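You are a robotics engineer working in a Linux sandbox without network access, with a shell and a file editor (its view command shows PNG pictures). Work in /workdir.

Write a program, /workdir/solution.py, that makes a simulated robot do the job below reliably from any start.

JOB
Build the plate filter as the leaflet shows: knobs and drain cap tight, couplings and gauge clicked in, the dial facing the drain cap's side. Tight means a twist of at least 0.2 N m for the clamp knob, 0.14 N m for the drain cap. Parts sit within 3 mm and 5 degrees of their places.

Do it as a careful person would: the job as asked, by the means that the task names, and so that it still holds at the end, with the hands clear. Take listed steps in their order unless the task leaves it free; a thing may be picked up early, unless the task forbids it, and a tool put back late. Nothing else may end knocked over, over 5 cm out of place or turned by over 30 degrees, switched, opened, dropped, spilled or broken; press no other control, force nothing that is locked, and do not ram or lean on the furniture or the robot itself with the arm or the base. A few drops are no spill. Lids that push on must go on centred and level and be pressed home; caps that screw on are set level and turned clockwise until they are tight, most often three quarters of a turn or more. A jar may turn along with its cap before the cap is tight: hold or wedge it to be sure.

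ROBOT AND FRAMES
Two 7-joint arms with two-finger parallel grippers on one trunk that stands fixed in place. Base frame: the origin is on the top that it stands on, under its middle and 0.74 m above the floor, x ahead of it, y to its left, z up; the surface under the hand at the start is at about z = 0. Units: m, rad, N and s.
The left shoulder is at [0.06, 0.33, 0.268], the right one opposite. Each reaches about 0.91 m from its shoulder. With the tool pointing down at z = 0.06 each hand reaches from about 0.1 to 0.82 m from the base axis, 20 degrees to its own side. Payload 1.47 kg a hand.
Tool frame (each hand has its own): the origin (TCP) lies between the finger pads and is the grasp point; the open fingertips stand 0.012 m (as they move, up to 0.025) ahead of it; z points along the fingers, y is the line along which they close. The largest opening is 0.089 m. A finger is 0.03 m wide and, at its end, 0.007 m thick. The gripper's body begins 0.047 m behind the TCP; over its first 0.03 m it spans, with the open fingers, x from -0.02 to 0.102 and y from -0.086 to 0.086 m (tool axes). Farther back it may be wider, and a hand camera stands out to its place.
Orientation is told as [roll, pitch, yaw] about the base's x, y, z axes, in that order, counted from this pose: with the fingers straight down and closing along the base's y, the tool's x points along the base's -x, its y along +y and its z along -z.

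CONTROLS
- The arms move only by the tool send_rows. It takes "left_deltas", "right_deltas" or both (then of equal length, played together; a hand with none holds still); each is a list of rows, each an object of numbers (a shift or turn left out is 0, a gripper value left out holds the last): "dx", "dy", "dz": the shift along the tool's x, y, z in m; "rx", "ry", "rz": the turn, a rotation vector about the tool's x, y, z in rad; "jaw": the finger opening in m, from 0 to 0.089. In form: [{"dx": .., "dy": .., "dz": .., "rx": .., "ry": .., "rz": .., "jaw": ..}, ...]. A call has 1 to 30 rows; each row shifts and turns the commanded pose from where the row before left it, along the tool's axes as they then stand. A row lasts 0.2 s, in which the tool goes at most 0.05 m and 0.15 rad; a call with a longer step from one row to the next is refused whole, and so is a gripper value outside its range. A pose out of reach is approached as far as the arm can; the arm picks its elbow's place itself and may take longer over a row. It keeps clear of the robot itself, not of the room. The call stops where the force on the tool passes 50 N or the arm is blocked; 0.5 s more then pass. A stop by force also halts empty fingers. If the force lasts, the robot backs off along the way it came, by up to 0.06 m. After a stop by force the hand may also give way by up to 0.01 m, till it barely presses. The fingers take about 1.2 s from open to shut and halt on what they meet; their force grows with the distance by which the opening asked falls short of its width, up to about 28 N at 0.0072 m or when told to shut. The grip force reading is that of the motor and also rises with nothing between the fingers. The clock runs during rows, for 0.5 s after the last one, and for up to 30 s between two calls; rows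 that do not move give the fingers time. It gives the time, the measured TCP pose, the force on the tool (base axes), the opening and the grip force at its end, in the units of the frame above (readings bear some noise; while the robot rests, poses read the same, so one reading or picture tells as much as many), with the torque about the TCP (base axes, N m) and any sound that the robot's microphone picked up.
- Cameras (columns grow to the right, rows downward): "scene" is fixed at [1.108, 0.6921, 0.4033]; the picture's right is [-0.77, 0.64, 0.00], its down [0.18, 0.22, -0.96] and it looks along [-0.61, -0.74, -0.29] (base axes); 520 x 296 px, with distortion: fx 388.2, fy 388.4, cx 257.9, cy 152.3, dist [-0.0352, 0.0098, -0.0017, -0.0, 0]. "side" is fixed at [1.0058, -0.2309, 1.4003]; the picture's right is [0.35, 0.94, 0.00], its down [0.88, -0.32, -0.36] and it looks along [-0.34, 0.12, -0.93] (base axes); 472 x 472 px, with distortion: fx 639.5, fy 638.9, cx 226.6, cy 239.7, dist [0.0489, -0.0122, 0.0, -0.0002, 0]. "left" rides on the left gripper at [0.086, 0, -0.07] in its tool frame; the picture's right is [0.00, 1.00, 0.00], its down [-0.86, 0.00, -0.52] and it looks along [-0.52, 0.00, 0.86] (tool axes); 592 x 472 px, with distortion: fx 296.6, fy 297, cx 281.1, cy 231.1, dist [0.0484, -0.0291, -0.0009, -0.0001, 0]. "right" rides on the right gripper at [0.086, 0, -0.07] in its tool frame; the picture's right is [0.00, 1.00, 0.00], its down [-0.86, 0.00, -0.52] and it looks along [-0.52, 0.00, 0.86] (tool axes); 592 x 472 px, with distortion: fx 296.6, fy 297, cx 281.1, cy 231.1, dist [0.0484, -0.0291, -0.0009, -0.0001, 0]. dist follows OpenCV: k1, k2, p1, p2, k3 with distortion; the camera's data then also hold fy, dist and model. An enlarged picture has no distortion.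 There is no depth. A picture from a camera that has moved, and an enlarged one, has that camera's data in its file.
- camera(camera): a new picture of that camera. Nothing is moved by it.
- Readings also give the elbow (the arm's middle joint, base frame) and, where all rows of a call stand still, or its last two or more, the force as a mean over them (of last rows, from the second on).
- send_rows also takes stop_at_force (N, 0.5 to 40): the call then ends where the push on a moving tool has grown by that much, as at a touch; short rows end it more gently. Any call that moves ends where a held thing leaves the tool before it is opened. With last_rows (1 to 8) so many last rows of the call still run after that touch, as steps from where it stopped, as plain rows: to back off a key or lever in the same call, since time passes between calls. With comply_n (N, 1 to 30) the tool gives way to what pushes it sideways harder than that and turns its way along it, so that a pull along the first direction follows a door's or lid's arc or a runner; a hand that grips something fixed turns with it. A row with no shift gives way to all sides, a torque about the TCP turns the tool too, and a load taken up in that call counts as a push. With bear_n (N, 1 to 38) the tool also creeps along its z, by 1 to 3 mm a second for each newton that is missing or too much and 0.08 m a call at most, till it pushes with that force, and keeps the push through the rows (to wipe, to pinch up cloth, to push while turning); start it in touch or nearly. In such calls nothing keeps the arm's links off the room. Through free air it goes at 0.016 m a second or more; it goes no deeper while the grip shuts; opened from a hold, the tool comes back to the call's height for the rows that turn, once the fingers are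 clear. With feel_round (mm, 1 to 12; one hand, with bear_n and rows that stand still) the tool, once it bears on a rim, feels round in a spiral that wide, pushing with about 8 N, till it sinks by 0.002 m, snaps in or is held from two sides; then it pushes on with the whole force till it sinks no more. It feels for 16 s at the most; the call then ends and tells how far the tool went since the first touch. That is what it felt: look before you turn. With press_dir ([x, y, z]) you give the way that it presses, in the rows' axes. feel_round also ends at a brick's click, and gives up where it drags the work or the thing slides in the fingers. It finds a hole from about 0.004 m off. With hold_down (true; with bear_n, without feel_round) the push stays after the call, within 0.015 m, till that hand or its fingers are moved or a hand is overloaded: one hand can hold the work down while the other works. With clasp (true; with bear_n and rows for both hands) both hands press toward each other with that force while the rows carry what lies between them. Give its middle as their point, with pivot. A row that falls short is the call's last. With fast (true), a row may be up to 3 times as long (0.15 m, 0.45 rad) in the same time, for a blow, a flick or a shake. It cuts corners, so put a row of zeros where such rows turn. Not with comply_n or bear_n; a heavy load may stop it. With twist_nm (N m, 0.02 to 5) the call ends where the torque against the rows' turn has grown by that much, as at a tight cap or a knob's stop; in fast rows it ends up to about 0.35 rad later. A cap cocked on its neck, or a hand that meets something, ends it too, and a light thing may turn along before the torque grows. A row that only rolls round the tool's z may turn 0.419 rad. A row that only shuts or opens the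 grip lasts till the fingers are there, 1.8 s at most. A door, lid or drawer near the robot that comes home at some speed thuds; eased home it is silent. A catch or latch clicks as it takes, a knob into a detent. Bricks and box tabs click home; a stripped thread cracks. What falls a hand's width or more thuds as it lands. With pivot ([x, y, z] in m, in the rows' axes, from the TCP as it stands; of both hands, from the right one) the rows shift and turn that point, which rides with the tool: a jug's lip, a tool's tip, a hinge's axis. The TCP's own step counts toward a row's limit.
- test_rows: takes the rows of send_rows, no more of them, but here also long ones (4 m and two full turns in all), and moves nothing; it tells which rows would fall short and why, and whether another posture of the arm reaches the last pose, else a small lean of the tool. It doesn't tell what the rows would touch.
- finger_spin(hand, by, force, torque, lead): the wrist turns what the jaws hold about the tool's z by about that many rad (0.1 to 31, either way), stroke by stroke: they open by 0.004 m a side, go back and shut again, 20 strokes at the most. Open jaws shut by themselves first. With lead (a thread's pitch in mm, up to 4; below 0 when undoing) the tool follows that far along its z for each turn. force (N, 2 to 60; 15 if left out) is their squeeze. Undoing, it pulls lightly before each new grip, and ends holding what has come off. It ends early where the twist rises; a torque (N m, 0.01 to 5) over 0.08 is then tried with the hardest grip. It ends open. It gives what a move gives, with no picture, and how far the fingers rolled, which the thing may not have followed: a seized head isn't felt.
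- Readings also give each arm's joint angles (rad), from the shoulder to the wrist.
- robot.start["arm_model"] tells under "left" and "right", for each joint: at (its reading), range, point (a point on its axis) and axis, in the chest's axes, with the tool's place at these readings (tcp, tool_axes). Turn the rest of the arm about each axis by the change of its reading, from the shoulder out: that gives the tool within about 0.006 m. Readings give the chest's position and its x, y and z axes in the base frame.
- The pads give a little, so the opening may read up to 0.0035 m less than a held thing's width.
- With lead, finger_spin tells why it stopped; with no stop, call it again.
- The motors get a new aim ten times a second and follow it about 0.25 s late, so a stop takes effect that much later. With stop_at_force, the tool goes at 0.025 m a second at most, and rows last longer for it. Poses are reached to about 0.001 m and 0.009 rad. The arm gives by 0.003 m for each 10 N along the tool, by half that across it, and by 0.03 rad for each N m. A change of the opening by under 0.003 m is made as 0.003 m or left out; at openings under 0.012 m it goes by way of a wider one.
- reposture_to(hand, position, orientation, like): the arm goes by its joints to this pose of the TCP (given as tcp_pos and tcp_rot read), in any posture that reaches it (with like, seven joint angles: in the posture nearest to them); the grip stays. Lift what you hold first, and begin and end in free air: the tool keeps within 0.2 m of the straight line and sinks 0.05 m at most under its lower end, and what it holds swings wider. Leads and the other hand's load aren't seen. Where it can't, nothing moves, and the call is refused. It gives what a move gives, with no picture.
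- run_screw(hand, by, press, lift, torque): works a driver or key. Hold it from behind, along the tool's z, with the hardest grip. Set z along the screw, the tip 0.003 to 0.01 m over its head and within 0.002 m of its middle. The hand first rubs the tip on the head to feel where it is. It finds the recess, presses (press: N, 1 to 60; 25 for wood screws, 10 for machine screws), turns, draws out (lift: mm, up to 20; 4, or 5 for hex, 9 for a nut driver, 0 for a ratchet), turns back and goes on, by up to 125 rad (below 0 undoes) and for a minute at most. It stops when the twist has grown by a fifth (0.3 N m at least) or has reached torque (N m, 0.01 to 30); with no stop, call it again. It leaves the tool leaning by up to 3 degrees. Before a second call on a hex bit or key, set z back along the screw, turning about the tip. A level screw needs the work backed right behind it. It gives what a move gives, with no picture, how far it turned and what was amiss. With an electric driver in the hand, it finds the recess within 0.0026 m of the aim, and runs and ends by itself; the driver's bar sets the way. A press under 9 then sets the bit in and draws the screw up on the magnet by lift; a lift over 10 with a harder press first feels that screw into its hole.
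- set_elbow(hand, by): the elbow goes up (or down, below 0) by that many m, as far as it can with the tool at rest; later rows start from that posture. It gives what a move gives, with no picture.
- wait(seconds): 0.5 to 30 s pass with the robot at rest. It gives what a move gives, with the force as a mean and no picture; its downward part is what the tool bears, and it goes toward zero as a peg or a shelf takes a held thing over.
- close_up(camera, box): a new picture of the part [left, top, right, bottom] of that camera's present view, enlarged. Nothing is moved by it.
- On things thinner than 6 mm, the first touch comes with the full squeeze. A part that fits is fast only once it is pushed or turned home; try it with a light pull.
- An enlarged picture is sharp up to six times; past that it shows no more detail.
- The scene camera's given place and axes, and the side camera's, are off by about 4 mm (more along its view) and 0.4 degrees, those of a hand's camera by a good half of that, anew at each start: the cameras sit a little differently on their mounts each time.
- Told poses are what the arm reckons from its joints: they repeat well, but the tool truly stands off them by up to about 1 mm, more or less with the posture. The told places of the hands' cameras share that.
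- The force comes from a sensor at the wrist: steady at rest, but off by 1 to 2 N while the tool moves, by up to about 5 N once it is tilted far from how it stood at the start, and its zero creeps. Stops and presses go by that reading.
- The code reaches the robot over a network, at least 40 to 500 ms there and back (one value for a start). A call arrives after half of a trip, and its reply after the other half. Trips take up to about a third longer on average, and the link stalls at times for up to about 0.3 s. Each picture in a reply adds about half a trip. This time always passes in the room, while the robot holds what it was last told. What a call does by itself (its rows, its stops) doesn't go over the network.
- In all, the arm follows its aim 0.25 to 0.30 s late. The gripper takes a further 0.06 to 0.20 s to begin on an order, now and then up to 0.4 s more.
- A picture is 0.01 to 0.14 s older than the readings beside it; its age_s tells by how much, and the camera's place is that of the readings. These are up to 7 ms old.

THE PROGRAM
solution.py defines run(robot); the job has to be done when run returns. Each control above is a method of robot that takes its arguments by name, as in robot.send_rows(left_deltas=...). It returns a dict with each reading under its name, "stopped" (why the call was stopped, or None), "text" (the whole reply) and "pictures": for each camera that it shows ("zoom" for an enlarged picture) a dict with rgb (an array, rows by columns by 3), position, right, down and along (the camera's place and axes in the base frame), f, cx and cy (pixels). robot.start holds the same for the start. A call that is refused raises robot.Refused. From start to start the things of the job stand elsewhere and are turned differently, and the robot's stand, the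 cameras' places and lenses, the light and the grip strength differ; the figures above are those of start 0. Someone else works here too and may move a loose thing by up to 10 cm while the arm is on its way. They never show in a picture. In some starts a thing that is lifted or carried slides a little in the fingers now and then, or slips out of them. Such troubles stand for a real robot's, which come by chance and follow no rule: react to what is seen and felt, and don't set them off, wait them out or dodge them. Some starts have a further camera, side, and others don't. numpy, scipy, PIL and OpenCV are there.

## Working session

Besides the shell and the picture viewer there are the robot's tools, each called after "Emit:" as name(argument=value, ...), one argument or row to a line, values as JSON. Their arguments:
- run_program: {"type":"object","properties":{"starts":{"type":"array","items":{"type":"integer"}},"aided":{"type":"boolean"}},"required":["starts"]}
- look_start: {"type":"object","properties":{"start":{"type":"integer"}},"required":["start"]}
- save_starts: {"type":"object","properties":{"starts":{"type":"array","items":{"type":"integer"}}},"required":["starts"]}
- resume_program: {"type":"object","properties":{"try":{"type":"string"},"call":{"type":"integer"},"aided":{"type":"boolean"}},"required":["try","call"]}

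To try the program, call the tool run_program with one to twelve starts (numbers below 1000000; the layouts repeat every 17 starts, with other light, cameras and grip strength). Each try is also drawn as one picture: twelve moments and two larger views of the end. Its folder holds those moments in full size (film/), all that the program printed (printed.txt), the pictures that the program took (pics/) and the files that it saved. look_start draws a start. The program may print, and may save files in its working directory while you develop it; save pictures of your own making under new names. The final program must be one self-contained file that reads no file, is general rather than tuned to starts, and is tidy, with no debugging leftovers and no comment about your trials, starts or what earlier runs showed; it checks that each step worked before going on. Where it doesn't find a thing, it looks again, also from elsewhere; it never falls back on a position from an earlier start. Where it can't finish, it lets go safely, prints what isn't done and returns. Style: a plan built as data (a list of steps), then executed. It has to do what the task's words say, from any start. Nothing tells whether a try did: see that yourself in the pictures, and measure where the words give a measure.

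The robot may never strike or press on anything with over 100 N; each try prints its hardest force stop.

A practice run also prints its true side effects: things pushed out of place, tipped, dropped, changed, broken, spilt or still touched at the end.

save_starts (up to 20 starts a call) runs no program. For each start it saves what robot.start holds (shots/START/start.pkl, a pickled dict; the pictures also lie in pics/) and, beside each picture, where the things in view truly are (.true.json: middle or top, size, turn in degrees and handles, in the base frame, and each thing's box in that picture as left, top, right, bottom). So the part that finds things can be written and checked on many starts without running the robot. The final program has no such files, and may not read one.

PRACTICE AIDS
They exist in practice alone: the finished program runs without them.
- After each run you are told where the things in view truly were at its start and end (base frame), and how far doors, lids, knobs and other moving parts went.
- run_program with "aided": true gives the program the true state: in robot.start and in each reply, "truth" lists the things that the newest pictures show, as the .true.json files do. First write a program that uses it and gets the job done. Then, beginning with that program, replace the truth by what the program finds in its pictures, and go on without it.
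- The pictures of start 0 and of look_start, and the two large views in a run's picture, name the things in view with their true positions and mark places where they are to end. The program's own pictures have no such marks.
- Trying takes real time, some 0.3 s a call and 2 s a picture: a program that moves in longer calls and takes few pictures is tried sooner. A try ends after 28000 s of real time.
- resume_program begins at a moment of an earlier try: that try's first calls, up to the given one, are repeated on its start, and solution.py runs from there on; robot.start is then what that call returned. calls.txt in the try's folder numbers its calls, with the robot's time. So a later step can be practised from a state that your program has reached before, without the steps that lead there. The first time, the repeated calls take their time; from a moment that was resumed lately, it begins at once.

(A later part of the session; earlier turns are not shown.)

```bash
cd /workdir; cat src/a_geometry.py src/b_shapes.py
```

```text
import itertools
from dataclasses import dataclass
from functools import cached_property

import cv2
import numpy as np
from scipy.spatial import KDTree
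from scipy.spatial.transform import Rotation

MM = 0.001
X, Y, Z = np.eye(3)


# ---------------------------------------------------------------- geometry

def unit(v):
    return v / np.maximum(np.linalg.norm(v, axis=-1, keepdims=True), 1e-12)


def turn(rotvec):
    return Rotation.from_rotvec(rotvec).as_matrix()


def rotvec_of(R):
    return Rotation.from_matrix(R).as_rotvec()


def frame(R=np.eye(3), p=(0, 0, 0)):
    T = np.eye(4)
    T[:3, :3], T[:3, 3] = R, p
    return T


def shifted(T, by):
    return frame(T[:3, :3], T[:3, 3] + by)


def raised(T, by):
    return shifted(T, Z * by)


def spun(T, angle):
    """A pose turned about its own z."""
    return T @ frame(turn(Z * angle))


def inverse(T):
    return frame(T[:3, :3].T, -T[:3, :3].T @ T[:3, 3])


def apply(T, points):
    return np.asarray(points) @ T[:3, :3].T + T[:3, 3]


def heading(angle):
    return np.array([np.cos(angle), np.sin(angle), 0.0])


def wrapped(angle):
    return (angle + np.pi) % (2 * np.pi) - np.pi


def angle_between(a, b):
    return float(np.arccos(np.clip(unit(a) @ unit(b), -1, 1)))


def swing(a, b):
    """The shortest rotation that takes direction a to direction b."""
    return turn(unit(np.cross(a, b)) * angle_between(a, b))


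def axes_from(z, y):
    """Right-handed axes with this z, and a y as near as can be to the one given."""
    x = unit(np.cross(y, z))
    return np.column_stack([x, np.cross(unit(z), x), unit(z)])


def flat_distance(a, b):
    return float(np.hypot(a[0] - b[0], a[1] - b[1]))


def spread(count, whole=2 * np.pi):
    return np.arange(count) * whole / count


# ---------------------------------------------------------------- shapes of the kit

def circle(radius, centre=(0, 0), lobes=0, depth=0.0):
    a = np.linspace(0, 2 * np.pi, int(np.clip(radius * 3.3, 20, 72)), endpoint=False)
    r = radius + depth * np.cos(lobes * a)
    return np.column_stack([r * np.cos(a), r * np.sin(a)]) + centre


def lozenge(waist, end, span, count=96):
    """Outline round a middle circle and two end circles that lie on the y axis."""
    points = np.vstack([circle(waist), circle(end, (0, span)), circle(end, (0, -span))])
    hull = points[cv2.convexHull(points.astype(np.float32), returnPoints=False)[:, 0]]
    hull = np.vstack([hull, hull[:1]])
    run = np.concatenate([[0], np.cumsum(np.linalg.norm(np.diff(hull, axis=0), axis=1))])
    at = np.linspace(0, run[-1], count, endpoint=False)
    return np.column_stack([np.interp(at, run, hull[:, k]) for k in (0, 1)])


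def rectangle(x0, x1, y0, y1, per_side=14):
    corners = np.array([(x0, y0), (x1, y0), (x1, y1), (x0, y1), (x0, y0)], float)
    return np.vstack([np.linspace(a, b, per_side, endpoint=False) for a, b in itertools.pairwise(corners)])


class Shape:
    """A thing as solids and visible edges. It is described in mm, z up as built, and kept in m."""

    def __init__(self, middle, rough=0.0):
        self.middle, self.rough = Z * middle * MM, rough * MM      # rough: how far the true edges stray from these
        self.cones, self.prisms, self.bores = [], [], []
        self.points, self.tangents, self.skin = np.empty((0, 3)), np.empty((0, 3)), np.empty((0, 3))

    def edge(self, outline, height, place=np.eye(4)):
        points = apply(place, np.column_stack([outline, np.full(len(outline), height)]) * MM)
        self.points = np.vstack([self.points, points])
        self.tangents = np.vstack([self.tangents, unit(np.roll(points, -1, 0) - np.roll(points, 1, 0))])
        return self

    def cone(self, r0, h0, r1, h1, place=np.eye(4), outlined=True):
        self.cones.append((place, r0 * MM, h0 * MM, r1 * MM, h1 * MM, outlined))
        for t in np.linspace(0, 1, 2 + int((h1 - h0) / 5)):
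            ring = circle(r0 + t * (r1 - r0))[::2]
            ring = np.column_stack([ring, np.full(len(ring), h0 + t * (h1 - h0))])
            self.skin = np.vstack([self.skin, apply(place, ring * MM)])
        return self

    def bore(self, radius, height, centre=(0, 0)):
        """A hole's edge at the bottom of its chamfer."""
        self.bores.append((np.array(centre) * MM, radius * MM, height * MM))
        return self.edge(circle(radius, centre), height)

    def prism(self, outline, h0, h1):
        side = np.roll(outline, -1, 0) - outline
        normals = unit(np.column_stack([side[:, 1], -side[:, 0]]))
        normals *= np.sign(np.sum(normals * (outline - outline.mean(0)), axis=1))[:, None]
        normals = np.unique(normals[::3].round(5), axis=0)
        self.prisms.append((normals, np.max(outline @ normals.T, axis=0) * MM, h0 * MM, h1 * MM))
        for h in (h0, h1):
            self.skin = np.vstack([self.skin, np.column_stack([outline, np.full(len(outline), h)]) * MM])
        return self

    @cached_property
    def reach(self):
        """The radius of a ball round the middle that holds it all."""
        return np.linalg.norm(self.skin - self.middle, axis=1).max()

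    @cached_property
    def top(self):
        return self.skin[:, 2].max()

    def distance(self, points):
        """Signed distance from the solids, short rather than long near their corners."""
        d = np.full(points.shape[:-1], np.inf)
        for place, r0, h0, r1, h1, _ in self.cones:
            q = (points - place[:3, 3]) @ place[:3, :3]
            h = q[..., 2]
            side = np.hypot(q[..., 0], q[..., 1]) - (r0 + (r1 - r0) * np.clip((h - h0) / (h1 - h0), 0, 1))
            d = np.minimum(d, np.maximum(side, np.maximum(h0 - h, h - h1)))
        for normals, offsets, h0, h1 in self.prisms:
            h = points[..., 2]
            side = np.max(points[..., :2] @ normals.T - offsets, axis=-1)
            d = np.minimum(d, np.maximum(side, np.maximum(h0 - h, h - h1)))
        return d

    def hides(self, points, eye, skip=0.5 * MM):
        steps = np.concatenate([skip * 1.7 ** np.arange(5), np.arange(7, 75, 4) * MM])
        rays = points[:, None] + unit(eye - points)[:, None] * steps[None, :, None]
        inside = self.distance(rays) < -0.12 * MM
        for centre, radius, height in self.bores:
            rise = rays[..., 2] - height
            inside &= (rise < 0) | (np.linalg.norm(rays[..., :2] - centre, axis=-1) > radius + rise)
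        return np.any(inside, axis=1)

    def edges_from(self, eye):
        """All edge points with their tangents: the fixed edges, and the outlines of the round parts."""
        points, tangents = [self.points], [self.tangents]
        for place, r0, h0, r1, h1, outlined in self.cones:
            e = (eye - place[:3, 3]) @ place[:3, :3]
            slope = (r1 - r0) / (h1 - h0)
            cosine = (r0 + slope * (e[2] - h0)) / max(np.hypot(e[0], e[1]), 1e-9)
            if not outlined or abs(cosine) > 0.9:
                continue
            count = int(np.clip((h1 - h0) / (1.6 * MM), 2, 20))
            t = (np.arange(count)[:, None] + 0.5) / count
            for sign in (-1, 1):
                out = heading(np.arctan2(e[1], e[0]) + sign * np.arccos(cosine))
                a, b = apply(place, [out * r0 + Z * h0, out * r1 + Z * h1])
                points.append(a + t * (b - a))
                tangents.append(np.tile(unit(b - a), (count, 1)))
        return np.vstack(points), np.vstack(tangents)


def at(x, y):
    return frame(p=(x * MM, y * MM, 0))


ROD_SPAN, ROD_TOP, PEDESTAL_TOP = 42, 125, 29.7
PORT_X, PORT_SPAN, PORT_TOP, NIPPLE_TOP, BASE_TOP = 66, 62, 36.5, 32.5, 21
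LAYER, PLATE_FLOOR, HEAD_THICKNESS, HEAD_TOP, PLUG = 14, 8, 14, 30, 14.2
MAT = (-127, 198, -416, 420)
MAT_THICKNESS = 8
SIDEWAYS = frame(turn(Y * np.pi / 2), Z * 54 * MM)


def base_shape():
    """The base, from the mat's top midway between the rods; x points to the drain's side."""
    s = Shape(20)
    for outline, foot, top in ((rectangle(-37.6, 85.4, -83.5, 83.5), 0, BASE_TOP),
                               (rectangle(-27.8, 27.8, -55.8, 55.8), BASE_TOP, PEDESTAL_TOP)):
        s.prism(outline, foot, top - 0.8).edge(outline, top - 0.7)
    for side in (-1, 1):
        port, rod = at(PORT_X, side * PORT_SPAN), at(0, side * ROD_SPAN)
        s.cone(10.9, BASE_TOP, 10.9, PORT_TOP, port).edge(circle(10.9), PORT_TOP, port).edge(circle(10.9), BASE_TOP, port)
        s.bore(5.4, PORT_TOP - 1.5, (PORT_X, side * PORT_SPAN))
        s.cone(3.8, PEDESTAL_TOP, 3.8, ROD_TOP - 1.2, rod).edge(circle(3), ROD_TOP, rod)
    nipple = at(PORT_X, 0)
    s.cone(8, BASE_TOP, 8, NIPPLE_TOP - 1, nipple)
    return s.edge(circle(6.75), NIPPLE_TOP, nipple).edge(circle(4), NIPPLE_TOP, nipple)


def mat_shape():
    """The mat with its cups, pad pedestals and plate rails, in the base's frame."""
    s = Shape(0).prism(rectangle(*MAT, per_side=150), -MAT_THICKNESS, 0)
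    for x, y in ((-90, 150), (-90, 220), (-50, 310)):
        s.cone(10, 0, 10, 16, at(x, y))
    for x, y in ((65, 150), (65, 230), (145, 150), (145, 230), (145, 310)):
        s.cone(16, 0, 16, 8, at(x, y))
    for x, y, side in itertools.product((-65, 35, 135), (-335, -190), (-24, 24)):
        s.prism(rectangle(x - 26, x + 26, y + side - 2.5, y + side + 2.5, per_side=9), 0, 7)
    return s


def room_shape():
    """What the hands keep out of: the bench top, the higher bench at the left, the clutter at the back right."""
    s = Shape(0).prism(rectangle(-700, 245, -900, 700, per_side=3), -60, -MAT_THICKNESS)
    s.prism(rectangle(-700, 500, 505, 1200, per_side=60), -60, 175)
    s.prism(rectangle(-700, 500, 560, 1200, per_side=60), 175, 250)
    return s.prism(rectangle(-400, -145, -600, -290, per_side=24), -10, 70)


def leaflet_shape():
    """The leaflet's board, upright on the middle of its lower edge, facing x."""
    s = Shape(150)
    for h in range(0, 297, 27):
        s.prism(rectangle(-12, 0, -210, 210, per_side=24), h, h + 27)
    s.prisms = [s.prisms[0][:2] + (0, 297 * MM)]
    return s


def flange(thickness, middle):
    outline = lozenge(27.9, 11.9, ROD_SPAN)
    s = Shape(middle).prism(outline, 0, thickness).edge(outline, thickness - 0.3).edge(outline, 0.3)
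    for side in (-1, 1):
        s.edge(circle(4.7, (0, side * ROD_SPAN)), thickness)
    return s


def plate_shape():
    s = flange(PLATE_FLOOR, 5).cone(27.5, PLATE_FLOOR, 27.5, 10.5, outlined=False)
    return s.edge(circle(27.8), 10.8).edge(circle(25.2), 11)


def head_shape():
    s = flange(HEAD_THICKNESS, 10).cone(11, HEAD_THICKNESS, 11, HEAD_TOP)
    return s.edge(circle(11), HEAD_TOP).edge(circle(6.8), HEAD_TOP).bore(5.4, HEAD_TOP - 1.5)


def pad_shape():
    return Shape(3).cone(22.9, 0.7, 22.9, 5.3).edge(circle(22.9), 5.3).edge(circle(22.9), 0.7)


def knob_shape():
    s = Shape(20).cone(8.4, 0, 8.4, 19.5).cone(12.5, 19.5, 12.5, 29.5, outlined=False)
    s.edge(circle(8.4), 0).edge(circle(8.4), 3.5).edge(circle(12.4, lobes=6, depth=1.18), 30)
    for height in (19.5, 28.5):
        star = circle(13.9, lobes=6, depth=1.18)
        s.edge(star, height)
        s.skin = np.vstack([s.skin, s.points[-len(star):]])
    return s


def cap_shape():
    s = Shape(8.5, rough=0.5).cone(13.15, 0, 13.15, 15.6).cone(13.1, 15.6, 12, 16.9, outlined=False)
    for height in (0, 11, 15.6):
        s.edge(circle(13.1), height)
    return s.edge(circle(12.1), 16.9)


def plug(s):
    return s.cone(3.1, 0, 5, 2.9).cone(5, 2.9, 5, PLUG).edge(circle(3.1), 0)


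def coupling_shape():
    s = plug(Shape(21.2, rough=0.3)).cone(9.95, 14.9, 9.95, 27.7).edge(circle(9.8), 14.8).edge(circle(9.8), 27.8)
    for height in (28, 35, 42):
        s.cone(5.1, height, 4.1, height + 7).edge(circle(5.1), height)
    return s.edge(circle(4.1), 49).edge(circle(2.9), 49)


def gauge_shape():
    """The gauge, its dial facing x."""
    s = plug(Shape(45)).cone(7.8, PLUG, 7.8, 35).edge(circle(7.8), PLUG).cone(20, -7.6, 20, 7.6, SIDEWAYS)
    for side in (-1, 1):
        s.edge(circle(20), side * 7.6, SIDEWAYS).edge(circle(18.6), side * 9.1, SIDEWAYS)
    return s


BASE, MAT_SHAPE, ROOM, LEAFLET = base_shape(), mat_shape(), room_shape(), leaflet_shape()
LEAFLET_LEAN = frame(turn(-Y * np.radians(30)))


@dataclass(eq=False)
class Kind:
    name: str
    family: str
    shape: Shape
    count: int
    colours: tuple        # what it may look like, in the light and in the shade
    cues: tuple           # sets of colours whose patches lead to it
    painted: tuple        # radius, foot and top (mm) of a stretch of the axis that has its colours
    blob: tuple           # least and greatest area (mm^2) of a patch that may be this kind


PLATE, PAD, COUPLING = plate_shape(), pad_shape(), coupling_shape()
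LIGHT, DARK, AMBER = ("white", "steel"), ("grey", "black"), ("orange", "brown")
KINDS = {k.name: k for k in (
    Kind("feed plate", "plate", PLATE, 3, AMBER, (AMBER,), (22, 8, 9), (900, 9000)),
    Kind("drain plate", "plate", PLATE, 2, LIGHT, (LIGHT,), (22, 8, 9), (900, 9000)),
    Kind("coarse pad", "pad", PAD, 2, ("brown",), (("brown",),), (20, 5, 6), (500, 5000)),
    Kind("fine pad", "pad", PAD, 3, LIGHT, (("white",), LIGHT), (20, 5, 6), (500, 5000)),
    Kind("head", "head", head_shape(), 1, LIGHT + DARK, (LIGHT, LIGHT + DARK), (24, 13, 14), (900, 9000)),
    Kind("knob", "knob", knob_shape(), 2, DARK + ("steel",), (DARK + ("steel",), ("shade",)), (11, 20, 30), (40, 1900)),
    Kind("drain cap", "cap", cap_shape(), 1, ("yellow",), (("yellow",),), (11, 5, 16), (200, 1600)),
    Kind("red coupling", "coupling", COUPLING, 1, ("red",), (("red",),), (8.5, 16, 26), (70, 900)),
    Kind("blue coupling", "coupling", COUPLING, 1, ("blue",), (("blue",),), (8.5, 16, 26), (70, 900)),
    Kind("gauge", "gauge", gauge_shape(), 1, ("yellow",), (("yellow",),), (5, 15, 30), (80, 900)),
)}


@dataclass(eq=False)
class Part:
    kind: Kind
    pose: np.ndarray
    score: float = 0.0

    @property
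    def middle(self):
        return apply(self.pose, self.kind.shape.middle)
```

```bash
cd /workdir; cat src/c_fit.py src/d_search.py
```

```text
# ---------------------------------------------------------------- fitting shapes to pictures

def fingertip(opening):
    """How far the fingertips stand ahead of the TCP at this opening."""
    return float(np.sqrt(0.0547 ** 2 - (opening / 2 - 0.0095) ** 2)) - 0.0294


def finger_boxes(opening):
    """The fingers and their links as (middle, half size) in the tool frame."""
    tip, w = fingertip(opening), opening / 2
    spans = [((-0.015, w, tip - 0.04), (0.015, w + 0.007, tip)),
             ((-0.009, w, tip - 0.04), (0.009, w + 0.013, tip - 0.007)),
             ((-0.014, w, -0.05), (0.014, w + 0.02, tip - 0.035)),
             ((-0.007, w, -0.08), (0.007, w + 0.046, tip - 0.05))]
    return [((np.add(lo, hi) / 2) * (1, side, 1), np.subtract(hi, lo) / 2) for lo, hi in spans for side in (-1, 1)]


class View:
    """An undistorted picture of a hand camera, with the hand's pose and opening when it was taken."""

    def __init__(self, picture, mount_error, tool, opening, gains=1.0):
        self.rgb = np.asarray(picture["rgb"])
        self.f, self.centre = picture["f"], np.array([picture["cx"], picture["cy"]])
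        axes = np.column_stack([picture["right"], picture["down"], picture["along"]])
        self.told = frame(Rotation.from_matrix(axes).as_matrix(), picture["position"])
        self.camera = self.told @ mount_error
        self.tool, self.opening = tool, opening
        self.tones = cv2.GaussianBlur(np.sqrt(self.rgb.astype(np.float32) + 4), (0, 0), 0.9)
        self.in_the_way, self.gains, self.labels, self.maps = [], gains, None, None

    @property
    def eye(self):
        return self.camera[:3, 3]

    def project(self, points):
        q = apply(inverse(self.camera), points)
        depth = np.maximum(q[..., 2], 1e-3)
        return self.f * q[..., :2] / depth[..., None] + self.centre, depth

    def on_level(self, pixels, height):
        """Where the rays of these pixels meet a level plane."""
        q = (np.asarray(pixels, float) - self.centre) / self.f
        rays = np.concatenate([q, np.ones_like(q[..., :1])], axis=-1) @ self.camera[:3, :3].T
        return self.eye + rays * ((height - self.eye[2]) / np.minimum(rays[..., 2:], -1e-3))

    def shows(self, points):
        """Which points lie in the picture, hidden neither by a finger nor by a known thing."""
        pixels, _ = self.project(points)
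        seen = np.all((pixels > 3) & (pixels < np.array(self.rgb.shape[1::-1]) - 4), axis=1)
        to_tool = inverse(self.tool)
        eye = apply(to_tool, self.eye)
        rays = apply(to_tool, points) - eye + 1e-9
        for middle, half in finger_boxes(self.opening + 2 * MM):
            half = half + (MM, 0, MM)
            a, b = (middle - half - eye) / rays, (middle + half - eye) / rays
            near, far = np.minimum(a, b).max(axis=1), np.maximum(a, b).min(axis=1)
            seen &= ~((near < far) & (near < 1))
        for shape, pose in self.in_the_way:
            q, e = apply(inverse(pose), points), apply(inverse(pose), self.eye)
            way = unit(e - q)
            nearest = np.maximum(np.sum((shape.middle - q) * way, axis=1), 0)
            close = seen & (np.linalg.norm(q + way * nearest[:, None] - shape.middle, axis=1) < shape.reach)
            steps = np.maximum(nearest[close, None] + np.arange(-shape.reach, shape.reach, 4 * MM), 2.5 * MM)
            seen[close] = np.all(shape.distance(q[close, None] + way[close, None] * steps[..., None]) > 0.3 * MM, axis=1)
        return seen

    def sample(self, image, pixels):
        pixels = pixels.astype(np.float32)
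        return cv2.remap(image, pixels[..., 0], pixels[..., 1], cv2.INTER_LINEAR, borderMode=cv2.BORDER_REPLICATE)


class EdgeMatch:
    """A shape's visible edge points in one view, each with the picture's edges found across it."""

    PEAKS = 5

    def __init__(self, shape, pose, view, reach):
        self.view = view
        eye = apply(inverse(pose), view.eye)
        points, tangents = shape.edges_from(eye)
        keep = view.shows(apply(pose, points))
        keep[keep] = ~shape.hides(points[keep], eye)
        self.points = points[keep]
        self.count = len(self.points)
        if not self.count:
            return
        pixels, depth = view.project(apply(pose, self.points))
        along = unit(view.project(apply(pose, self.points + 1e-4 * tangents[keep]))[0] - pixels)
        self.normals = along[:, ::-1] * (1, -1)
        self.pixel_size = depth / view.f
        half = int(np.clip(reach / np.median(self.pixel_size), 5, 70))
        across = pixels[:, None] + np.arange(-half, half + 1)[None, :, None] * self.normals[:, None]
        profile = sum(view.sample(view.tones, across + k * along[:, None]) for k in (-2, -1, 0, 1, 2)) / 5
        slope = np.linalg.norm(profile[:, 2:] - profile[:, :-2], axis=2) / 2
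        a, b, c = slope[:, :-2], slope[:, 1:-1], slope[:, 2:]
        peaks = np.where((b >= a) & (b > c), b, 0)
        best = np.argsort(-peaks, axis=1)[:, :self.PEAKS]
        a, b, c, peaks = (np.take_along_axis(m, best, 1) for m in (a, b, c, peaks))
        offsets = best + 2 - half + np.clip((a - c) / np.minimum(2 * (a - 2 * b + c), -1e-6), -0.5, 0.5)
        self.found = np.sum(pixels * self.normals, axis=1)[:, None] + offsets
        self.strength = peaks ** 2 / (peaks ** 2 + 0.25 ** 2) * (0.6 + 0.4 * peaks / (peaks.max(1, keepdims=True) + 1e-6))

    def pull(self, pose, scale):
        """Per point: how far off the picture's edge is (m), how sure that is, and the way it is measured."""
        world = apply(pose, self.points)
        pixels, _ = self.view.project(world)
        gaps = (self.found - np.sum(pixels * self.normals, axis=1)[:, None]) * self.pixel_size[:, None]
        scale = np.maximum(scale, 0.8 * self.pixel_size)[:, None]
        votes = self.strength * np.exp(-0.5 * (gaps / scale) ** 2)
        total = votes.sum(axis=1)
        slant = -np.sum(self.normals * (pixels - self.view.centre), axis=1) / self.view.f
        way = np.column_stack([self.normals, slant]) @ self.view.camera[:3, :3].T
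        return np.sum(votes * gaps, axis=1) / (total + 1e-9), total / (total + 0.2), votes.max(axis=1), world, way


COARSE = (3 * MM, 1.6 * MM, 0.8 * MM, 0.4 * MM, 0.25 * MM)
FINE = COARSE[1:]


def fit(shape, pose, views, slack, scales=COARSE, axes=np.eye(3), calibrate=False):
    """Move a shape's pose till its edges lie on those of the pictures. Gives the pose and a score, 0 to 1.

    slack holds how far the first guess may be off: three shifts and three turns along the axes given.
    With calibrate, the views' common camera mounting is corrected as well.
    """
    slack = np.concatenate([slack, [4 * MM] * 3, [0.008] * 3] if calibrate else [slack])
    basis = np.kron(np.eye(len(slack) // 3), axes)
    prior, gone, score = basis @ np.diag(slack ** -2.0) @ basis.T, np.zeros(len(slack)), 0.0
    for scale in np.maximum(scales, shape.rough):
        matches = [m for m in (EdgeMatch(shape, pose, v, 3 * scale) for v in views) if m.count]
        if sum(m.count for m in matches) < 15:
            return pose, 0.0
        for _ in range(5):
            middle = apply(pose, shape.middle)
            normal, push, support = prior, -prior @ gone, []
            for m in matches:
                gap, weight, vote, world, way = m.pull(pose, scale)
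                J = [way, np.cross(world - middle, way)]
                if calibrate:
                    camera = m.view.camera[:3, :3]
                    J += [-way @ camera, -np.cross(world - m.view.eye, way) @ camera]
                J = np.hstack(J)
                weight = weight / (2.5 * scale) ** 2
                normal = normal + J.T @ (J * weight[:, None])
                push = push + J.T @ (gap * weight)
                support.append(vote)
            step = np.linalg.solve(normal, push)
            gone += step
            R = turn(step[3:6])
            pose = frame(R, middle + step[:3] - R @ middle) @ pose
            if calibrate:
                for view in views:
                    view.camera = view.camera @ frame(turn(step[9:]), step[6:9])
            score = float(np.concatenate(support).mean())
    return pose, score


# ---------------------------------------------------------------- searching pictures

MAT_COLOUR = np.array([113.0, 145.0, 125.0])
PALETTE = (     # name, log(red / green), log(blue / green), green; with the mat brought to its own colour
    ("green", -0.25, -0.15, 145), ("green", -0.38, -0.2, 100), ("green", -0.32, -0.18, 55), ("green", -0.2, -0.12, 185),
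    ("orange", 0.46, -0.68, 138), ("orange", 0.62, -1.0, 90), ("brown", 0.25, -0.35, 131),
    ("yellow", 0.12, -0.8, 190), ("yellow", 0.17, -1.2, 110), ("yellow", 0.1, -0.9, 70),
    ("red", 0.75, -0.05, 80), ("red", 1.2, 0.0, 40), ("blue", -0.4, 0.45, 110), ("blue", -0.7, 0.8, 55),
    ("white", 0, -0.04, 225), ("steel", 0, 0, 135), ("grey", 0, 0.02, 82), ("black", -0.03, 0, 40),
)
COLOUR_NAMES = np.array([entry[0] for entry in PALETTE])


def colour_features(rgb):
    log = np.log(np.asarray(rgb, np.float32) + 2)
    return np.stack([log[..., 0] - log[..., 1], log[..., 2] - log[..., 1], 0.3 * log[..., 1]], axis=-1)


def balanced(view):
    """The picture with its camera's colour cast taken out, and its own exposure if the mat shows in it."""
    rgb = cv2.GaussianBlur(view.rgb.astype(np.float32), (0, 0), 1.0) * view.gains
    sample = rgb[::4, ::4].reshape(-1, 3)
    mat = np.linalg.norm((colour_features(sample) - colour_features(MAT_COLOUR))[:, :2], axis=1) < 0.07
    return rgb * (MAT_COLOUR[1] / np.percentile(sample[mat, 1], 60) if mat.mean() > 0.04 else 1)


def shade_mask(view):
    """Small spots that are much darker than a dark ground, as round a black thing on the bench top."""
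    grey = cv2.GaussianBlur(view.rgb.mean(axis=2).astype(np.float32), (0, 0), 1.5)
    size = int(0.012 * view.f / view.eye[2]) | 1
    ground = cv2.morphologyEx(grey, cv2.MORPH_CLOSE, np.ones((size, size)))
    spots = ((grey < 0.72 * ground) & (colour_mask(view, DARK) > 0)).astype(np.uint8)
    return cv2.morphologyEx(spots, cv2.MORPH_CLOSE, np.ones((size, size)))


def colour_mask(view, names):
    if names == ("shade",):
        return shade_mask(view)
    if view.labels is None:
        centres = np.array([(r, b, 0.3 * np.log(g + 2)) for _, r, b, g in PALETTE], np.float32)
        view.labels = np.argmax(colour_features(balanced(view)) @ centres.T - 0.5 * np.sum(centres ** 2, axis=1), axis=-1)
    return np.isin(COLOUR_NAMES, names)[view.labels].astype(np.uint8)


def mat_gains(views, base):
    """Channel gains that bring the mat, as one camera sees it, to its own colour."""
    grid = np.array(list(itertools.product(range(MAT[0] + 9, MAT[1], 12), range(MAT[2] + 9, MAT[3], 12), [0])))
    points = apply(base, grid * MM)
    colours = np.vstack([v.sample(v.rgb, v.project(points)[0][None])[0][v.shows(points)] for v in views]).astype(float)
    green = colours[:, 1] > 0.54 * (colours[:, 0] + colours[:, 2])
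    return (MAT_COLOUR / np.median(colours[green] if green.sum() > 50 else colours, axis=0)).astype(np.float32)


def patches(view, names, areas, height):
    """Where the patches of these colours lie, if their area (mm^2) suits."""
    mask = cv2.morphologyEx(colour_mask(view, names), cv2.MORPH_CLOSE, np.ones((3, 3)))
    _, _, stats, centres = cv2.connectedComponentsWithStats(mask)
    places = view.on_level(centres[1:], height)
    rays = places - view.eye
    depth = rays @ view.camera[:3, 2]
    area = stats[1:, cv2.CC_STAT_AREA] * (depth / view.f / MM) ** 2 * depth / np.abs(rays[:, 2])
    return places[(area > areas[0]) & (area < areas[1]) & view.shows(places)]


def edge_maps(view):
    """For eight directions: how clearly an edge runs across that direction near each pixel."""
    if view.maps is None:
        gx, gy = (cv2.Sobel(view.tones, cv2.CV_32F, *d, scale=1 / 8) for d in ((1, 0), (0, 1)))
        energy = [np.sum((gx * np.cos(a) + gy * np.sin(a)) ** 2, axis=2, dtype=np.float32) for a in np.arange(8) * np.pi / 8]
        spread = max(0.8, 0.8 * MM * view.f / (view.eye[2] - 0.02))
        maps = [np.maximum(energy[k] - 3 * energy[k - 4], 0) for k in range(8)]
        view.maps = np.array([cv2.GaussianBlur(m / (m + 0.25 ** 2), (0, 0), spread) for m in maps])
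    return view.maps


def sweep(shape, pose, views, shifts):
    """Score a shape at many shifts of a pose. Gives the best score and its pose."""
    total, count = np.zeros(len(shifts)), 0
    middle = apply(pose, shape.middle)
    for view in views:
        eye = apply(inverse(pose), view.eye)
        points, tangents = (a[::2] for a in shape.edges_from(eye))
        keep = ~shape.hides(points, eye)
        pixels = view.project(apply(pose, points[keep]))[0]
        along = view.project(apply(pose, points[keep] + 1e-4 * tangents[keep]))[0] - pixels
        direction = np.round(np.arctan2(-along[:, 0], along[:, 1]) / (np.pi / 8)).astype(int) % 8
        moves = view.project(middle + shifts)[0] - view.project(middle)[0]
        maps = edge_maps(view)
        u, v = (np.clip(np.rint(pixels[:, k] + moves[:, k, None]).astype(np.int32), 0, maps.shape[2 - k] - 1) for k in (0, 1))
        total += maps[direction, v, u].sum(axis=1)
        count += len(pixels)
    best = np.argmax(total)
    return total[best] / max(count, 1), shifted(pose, shifts[best])


def shift_grid(reach, heights, step=2 * MM):
    run = np.arange(-reach, reach + step / 2, step)
    return np.array(list(itertools.product(run, run, heights)))


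def rests(kind):
    """The ways that a kind of part can lie on a level top, as rotations."""
    upright, lying, over = np.eye(3), turn(Y * np.pi / 2), turn(Y * np.pi)
    leaning = turn(Y * np.radians(76))
    ways = {"plate": [(upright, 24, np.pi)], "head": [(upright, 24, np.pi)], "pad": [(upright, 1, 0)],
            "knob": [(upright, 4, np.pi / 3), (leaning @ turn(Z * np.pi / 6), 18, 2 * np.pi), (over, 4, np.pi / 3)],
            "cap": [(upright, 1, 0), (lying, 9, np.pi)],
            "coupling": [(lying, 24, 2 * np.pi)], "gauge": [(lying, 30, 2 * np.pi)]}[kind.family]
    return [turn(Z * yaw) @ R for R, count, whole in ways for yaw in spread(count, whole)]


def resting(kind, R, place, level):
    """The pose of a part that is turned by R and rests on a level, its coloured stretch over place."""
    _, foot, top = kind.painted
    pose = frame(R, place - R @ Z * (foot + top) / 2 * MM)
    return shifted(pose, Z * (level - apply(pose, kind.shape.skin)[:, 2].min()))


def colour_share(kind, pose, views, colours=None, stretch=None):
    """How much of a stretch of the part's axis has the colours in the pictures."""
    radius, foot, top = stretch or kind.painted
    ring = circle(radius)[::2]
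    points = apply(pose, np.array([(x, y, h) for x, y in ring for h in (foot, top)]) * MM)
    shares = []
    for view in views:
        if view.shows(points).mean() > 0.6:
            area = np.zeros(view.rgb.shape[:2], np.uint8)
            cv2.fillConvexPoly(area, cv2.convexHull(np.rint(view.project(points)[0]).astype(np.int32)), 1)
            shares.append(colour_mask(view, colours or kind.colours)[area > 0].mean())
    return float(np.mean(shares)) if shares else 0.0


def right_way_round(kind, pose, views):
    """The gauge's outline is the same from the front and the back: tell them by the face that shows."""
    if kind.family != "gauge":
        return pose
    dial, votes = pose @ SIDEWAYS, 0.0
    for view in views:
        facing = unit(view.eye - dial[:3, 3]) @ dial[:3, 2]
        face = shifted(dial, dial[:3, 2] * np.sign(facing) * 9 * MM)
        if abs(facing) > 0.4 and view.shows(face[None, :3, 3]).all():
            votes += facing * (colour_share(kind, face, [view], LIGHT, (13, -0.5, 0.5)) - 0.5)
    return spun(pose, np.pi) if votes < 0 else pose


LOOSE = np.array([5 * MM] * 3 + [0.15, 0.15, 0.2])


def measure(kind, guess, views, scales=COARSE, slack=LOOSE):
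    """A Part fitted to the pictures from a guess at its pose, scored by its edges and its colour."""
    pose, score = fit(kind.shape, guess, views, slack, scales)
    colour_hidden = kind.family == "gauge" and abs(pose[2, 2]) > 0.8
    share = 1.0 if colour_hidden else colour_share(kind, pose, views) / 0.6
    return Part(kind, right_way_round(kind, pose, views), score * min(1.0, share))


def levelled(pose):
    """A pose that is upright but for the error of measuring, made quite upright."""
    return frame(swing(pose[:3, 2], Z) @ pose[:3, :3], pose[:3, 3]) if angle_between(pose[:3, 2], Z) < 0.035 else pose


def recognise(kind, place, views, level, reach):
    """The best fit of a kind of part about a place, as a Part."""
    views = [v for v in views if v.shows(place + 0.012 * np.array([X, Y, -X, -Y])).sum() >= 3]
    views = sorted(views, key=lambda v: np.linalg.norm(v.project(place)[0] - np.array(v.rgb.shape[1::-1]) / 2))[:3]
    if not views:
        return Part(kind, frame(p=place))
    shifts = shift_grid(reach, np.array([-8, -2, 3, 8]) * MM if len(views) > 1 else [0])
    guesses = sorted((sweep(kind.shape, resting(kind, R, place, level), views, shifts) for R in rests(kind)), key=lambda g: -g[0])
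    return max((measure(kind, guess, views, COARSE[1:4]) for _, guess in guesses[:4]), key=lambda part: part.score)


def overlap(a, b):
    """Whether two parts would take up the same room."""
    return any(p.kind.shape.distance(apply(inverse(p.pose), q.middle)) < 5 * MM for p, q in ((a, b), (b, a)))


def find_parts(views, kinds, base, leaflet, known=(), least=0.42):
    """Search the pictures for loose parts of these kinds, best first, leaving out what is known."""
    level, found = base[2, 3], []
    for kind in kinds:
        places = [p for names in kind.cues for v in views for p in patches(v, names, kind.blob, level + 0.012)]
        tried = []
        for place in places:
            x, y, _ = apply(inverse(base), place) / MM
            off_bench = not (MAT[0] - 150 < x < MAT[1] + 55 and MAT[2] - 70 < y < MAT[3] + 80)
            behind = leaflet is not None and np.all(np.abs(apply(inverse(leaflet), place)[:2] + (0.2, 0)) < (0.2, 0.215))
            on_port = kind.family == "coupling" and np.hypot(x - PORT_X, abs(y) - PORT_SPAN) < 16
            if off_bench or behind or on_port or any(flat_distance(place, p) < 0.008 for p in tried):
                continue
            if any(p.score > 0.6 and p.kind.shape.distance(apply(inverse(p.pose), place)) < 2 * MM
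                   for p in (*known, *found) if kind.family != "head" or p.kind.family != "plate" or p in known):
                continue
            tried.append(place)
            on_base = BASE.distance(np.array([x, y, 10]) * MM) < 0
            part = recognise(kind, place, views, level + on_base * BASE_TOP * MM, 0.02 if kind.family in ("head", "knob") else 0.012)
            if part.score > least and BASE.distance(apply(inverse(base), part.middle)) > 2 * MM:
                found.append(part)
    chosen = []
    for part in sorted(found, key=lambda p: -p.score):
        if not any(overlap(part, other) for other in (*known, *chosen)):
            chosen.append(part)
    return chosen


def find_base(views):
    """The base's pose and its score, from a red and a blue patch that lie as far apart as its ports."""
    best = (None, 0.0)
    height = (MAT_THICKNESS + PORT_TOP - 5) * MM
    for view in views:
        for red, blue in itertools.product(*(patches(view, (name,), (80, 1100), height) for name in ("red", "blue"))):
            if abs(np.linalg.norm(blue - red) - 2 * PORT_SPAN * MM) < 0.012:
                R = axes_from(Z, blue - red)
                guess = frame(R, (red + blue) / 2 - R @ (PORT_X, 0, PORT_TOP - 5) * MM)
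                trial = fit(BASE, guess, [view], np.array([5 * MM, 5 * MM, 2 * MM, 0.003, 0.003, 0.05]), COARSE[:3])
                best = max(best, trial, key=lambda t: t[1])
    return best


def find_leaflet(views, base):
    """The place of the leaflet's lower edge: light within the board's border, dark outside it. None if unseen."""
    along, up = np.linspace(-200, 200, 17), np.array([15, 40, 70, 100])
    within = [(0, y, 7) for y in along] + [(0, side * 204, h) for side in (-1, 1) for h in up]
    within = apply(LEAFLET_LEAN, np.array(within) * MM)
    around = np.array([(7, y, 0) for y in along] + [(x, side * 217, 0) for side in (-1, 1) for x in (0, -8, -16, -24)]) * MM
    points, signs = np.vstack([within, around]), np.repeat([1.0, -1.0], len(within))
    shifts = np.array(list(itertools.product(np.arange(-330, -125, 4), np.arange(-200, 201, 8), [-MAT_THICKNESS]))) * MM
    light = [cv2.morphologyEx(colour_mask(v, LIGHT), cv2.MORPH_CLOSE, np.ones((7, 7))) for v in views]
    best = (None, 0.45)
    for yaw in np.radians(np.arange(-24, 25, 1.5)):
        world = apply(base, (points @ turn(Z * yaw).T)[None] + shifts[:, None])
        votes, looks = np.zeros(world.shape[:2]), np.zeros(world.shape[:2])
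        for view, mask in zip(views, light):
            u, v = np.rint(view.project(world)[0]).astype(int).transpose(2, 0, 1)
            seen = (u >= 0) & (u < mask.shape[1]) & (v >= 0) & (v < mask.shape[0])
            votes[seen] += mask[v[seen], u[seen]] - 0.5
            looks += seen
        score = np.mean(2 * signs * votes / np.maximum(looks, 1), axis=1)
        if score.max() > best[1]:
            best = (base @ frame(turn(Z * yaw), shifts[np.argmax(score)]), score.max())
    return best[0]
```

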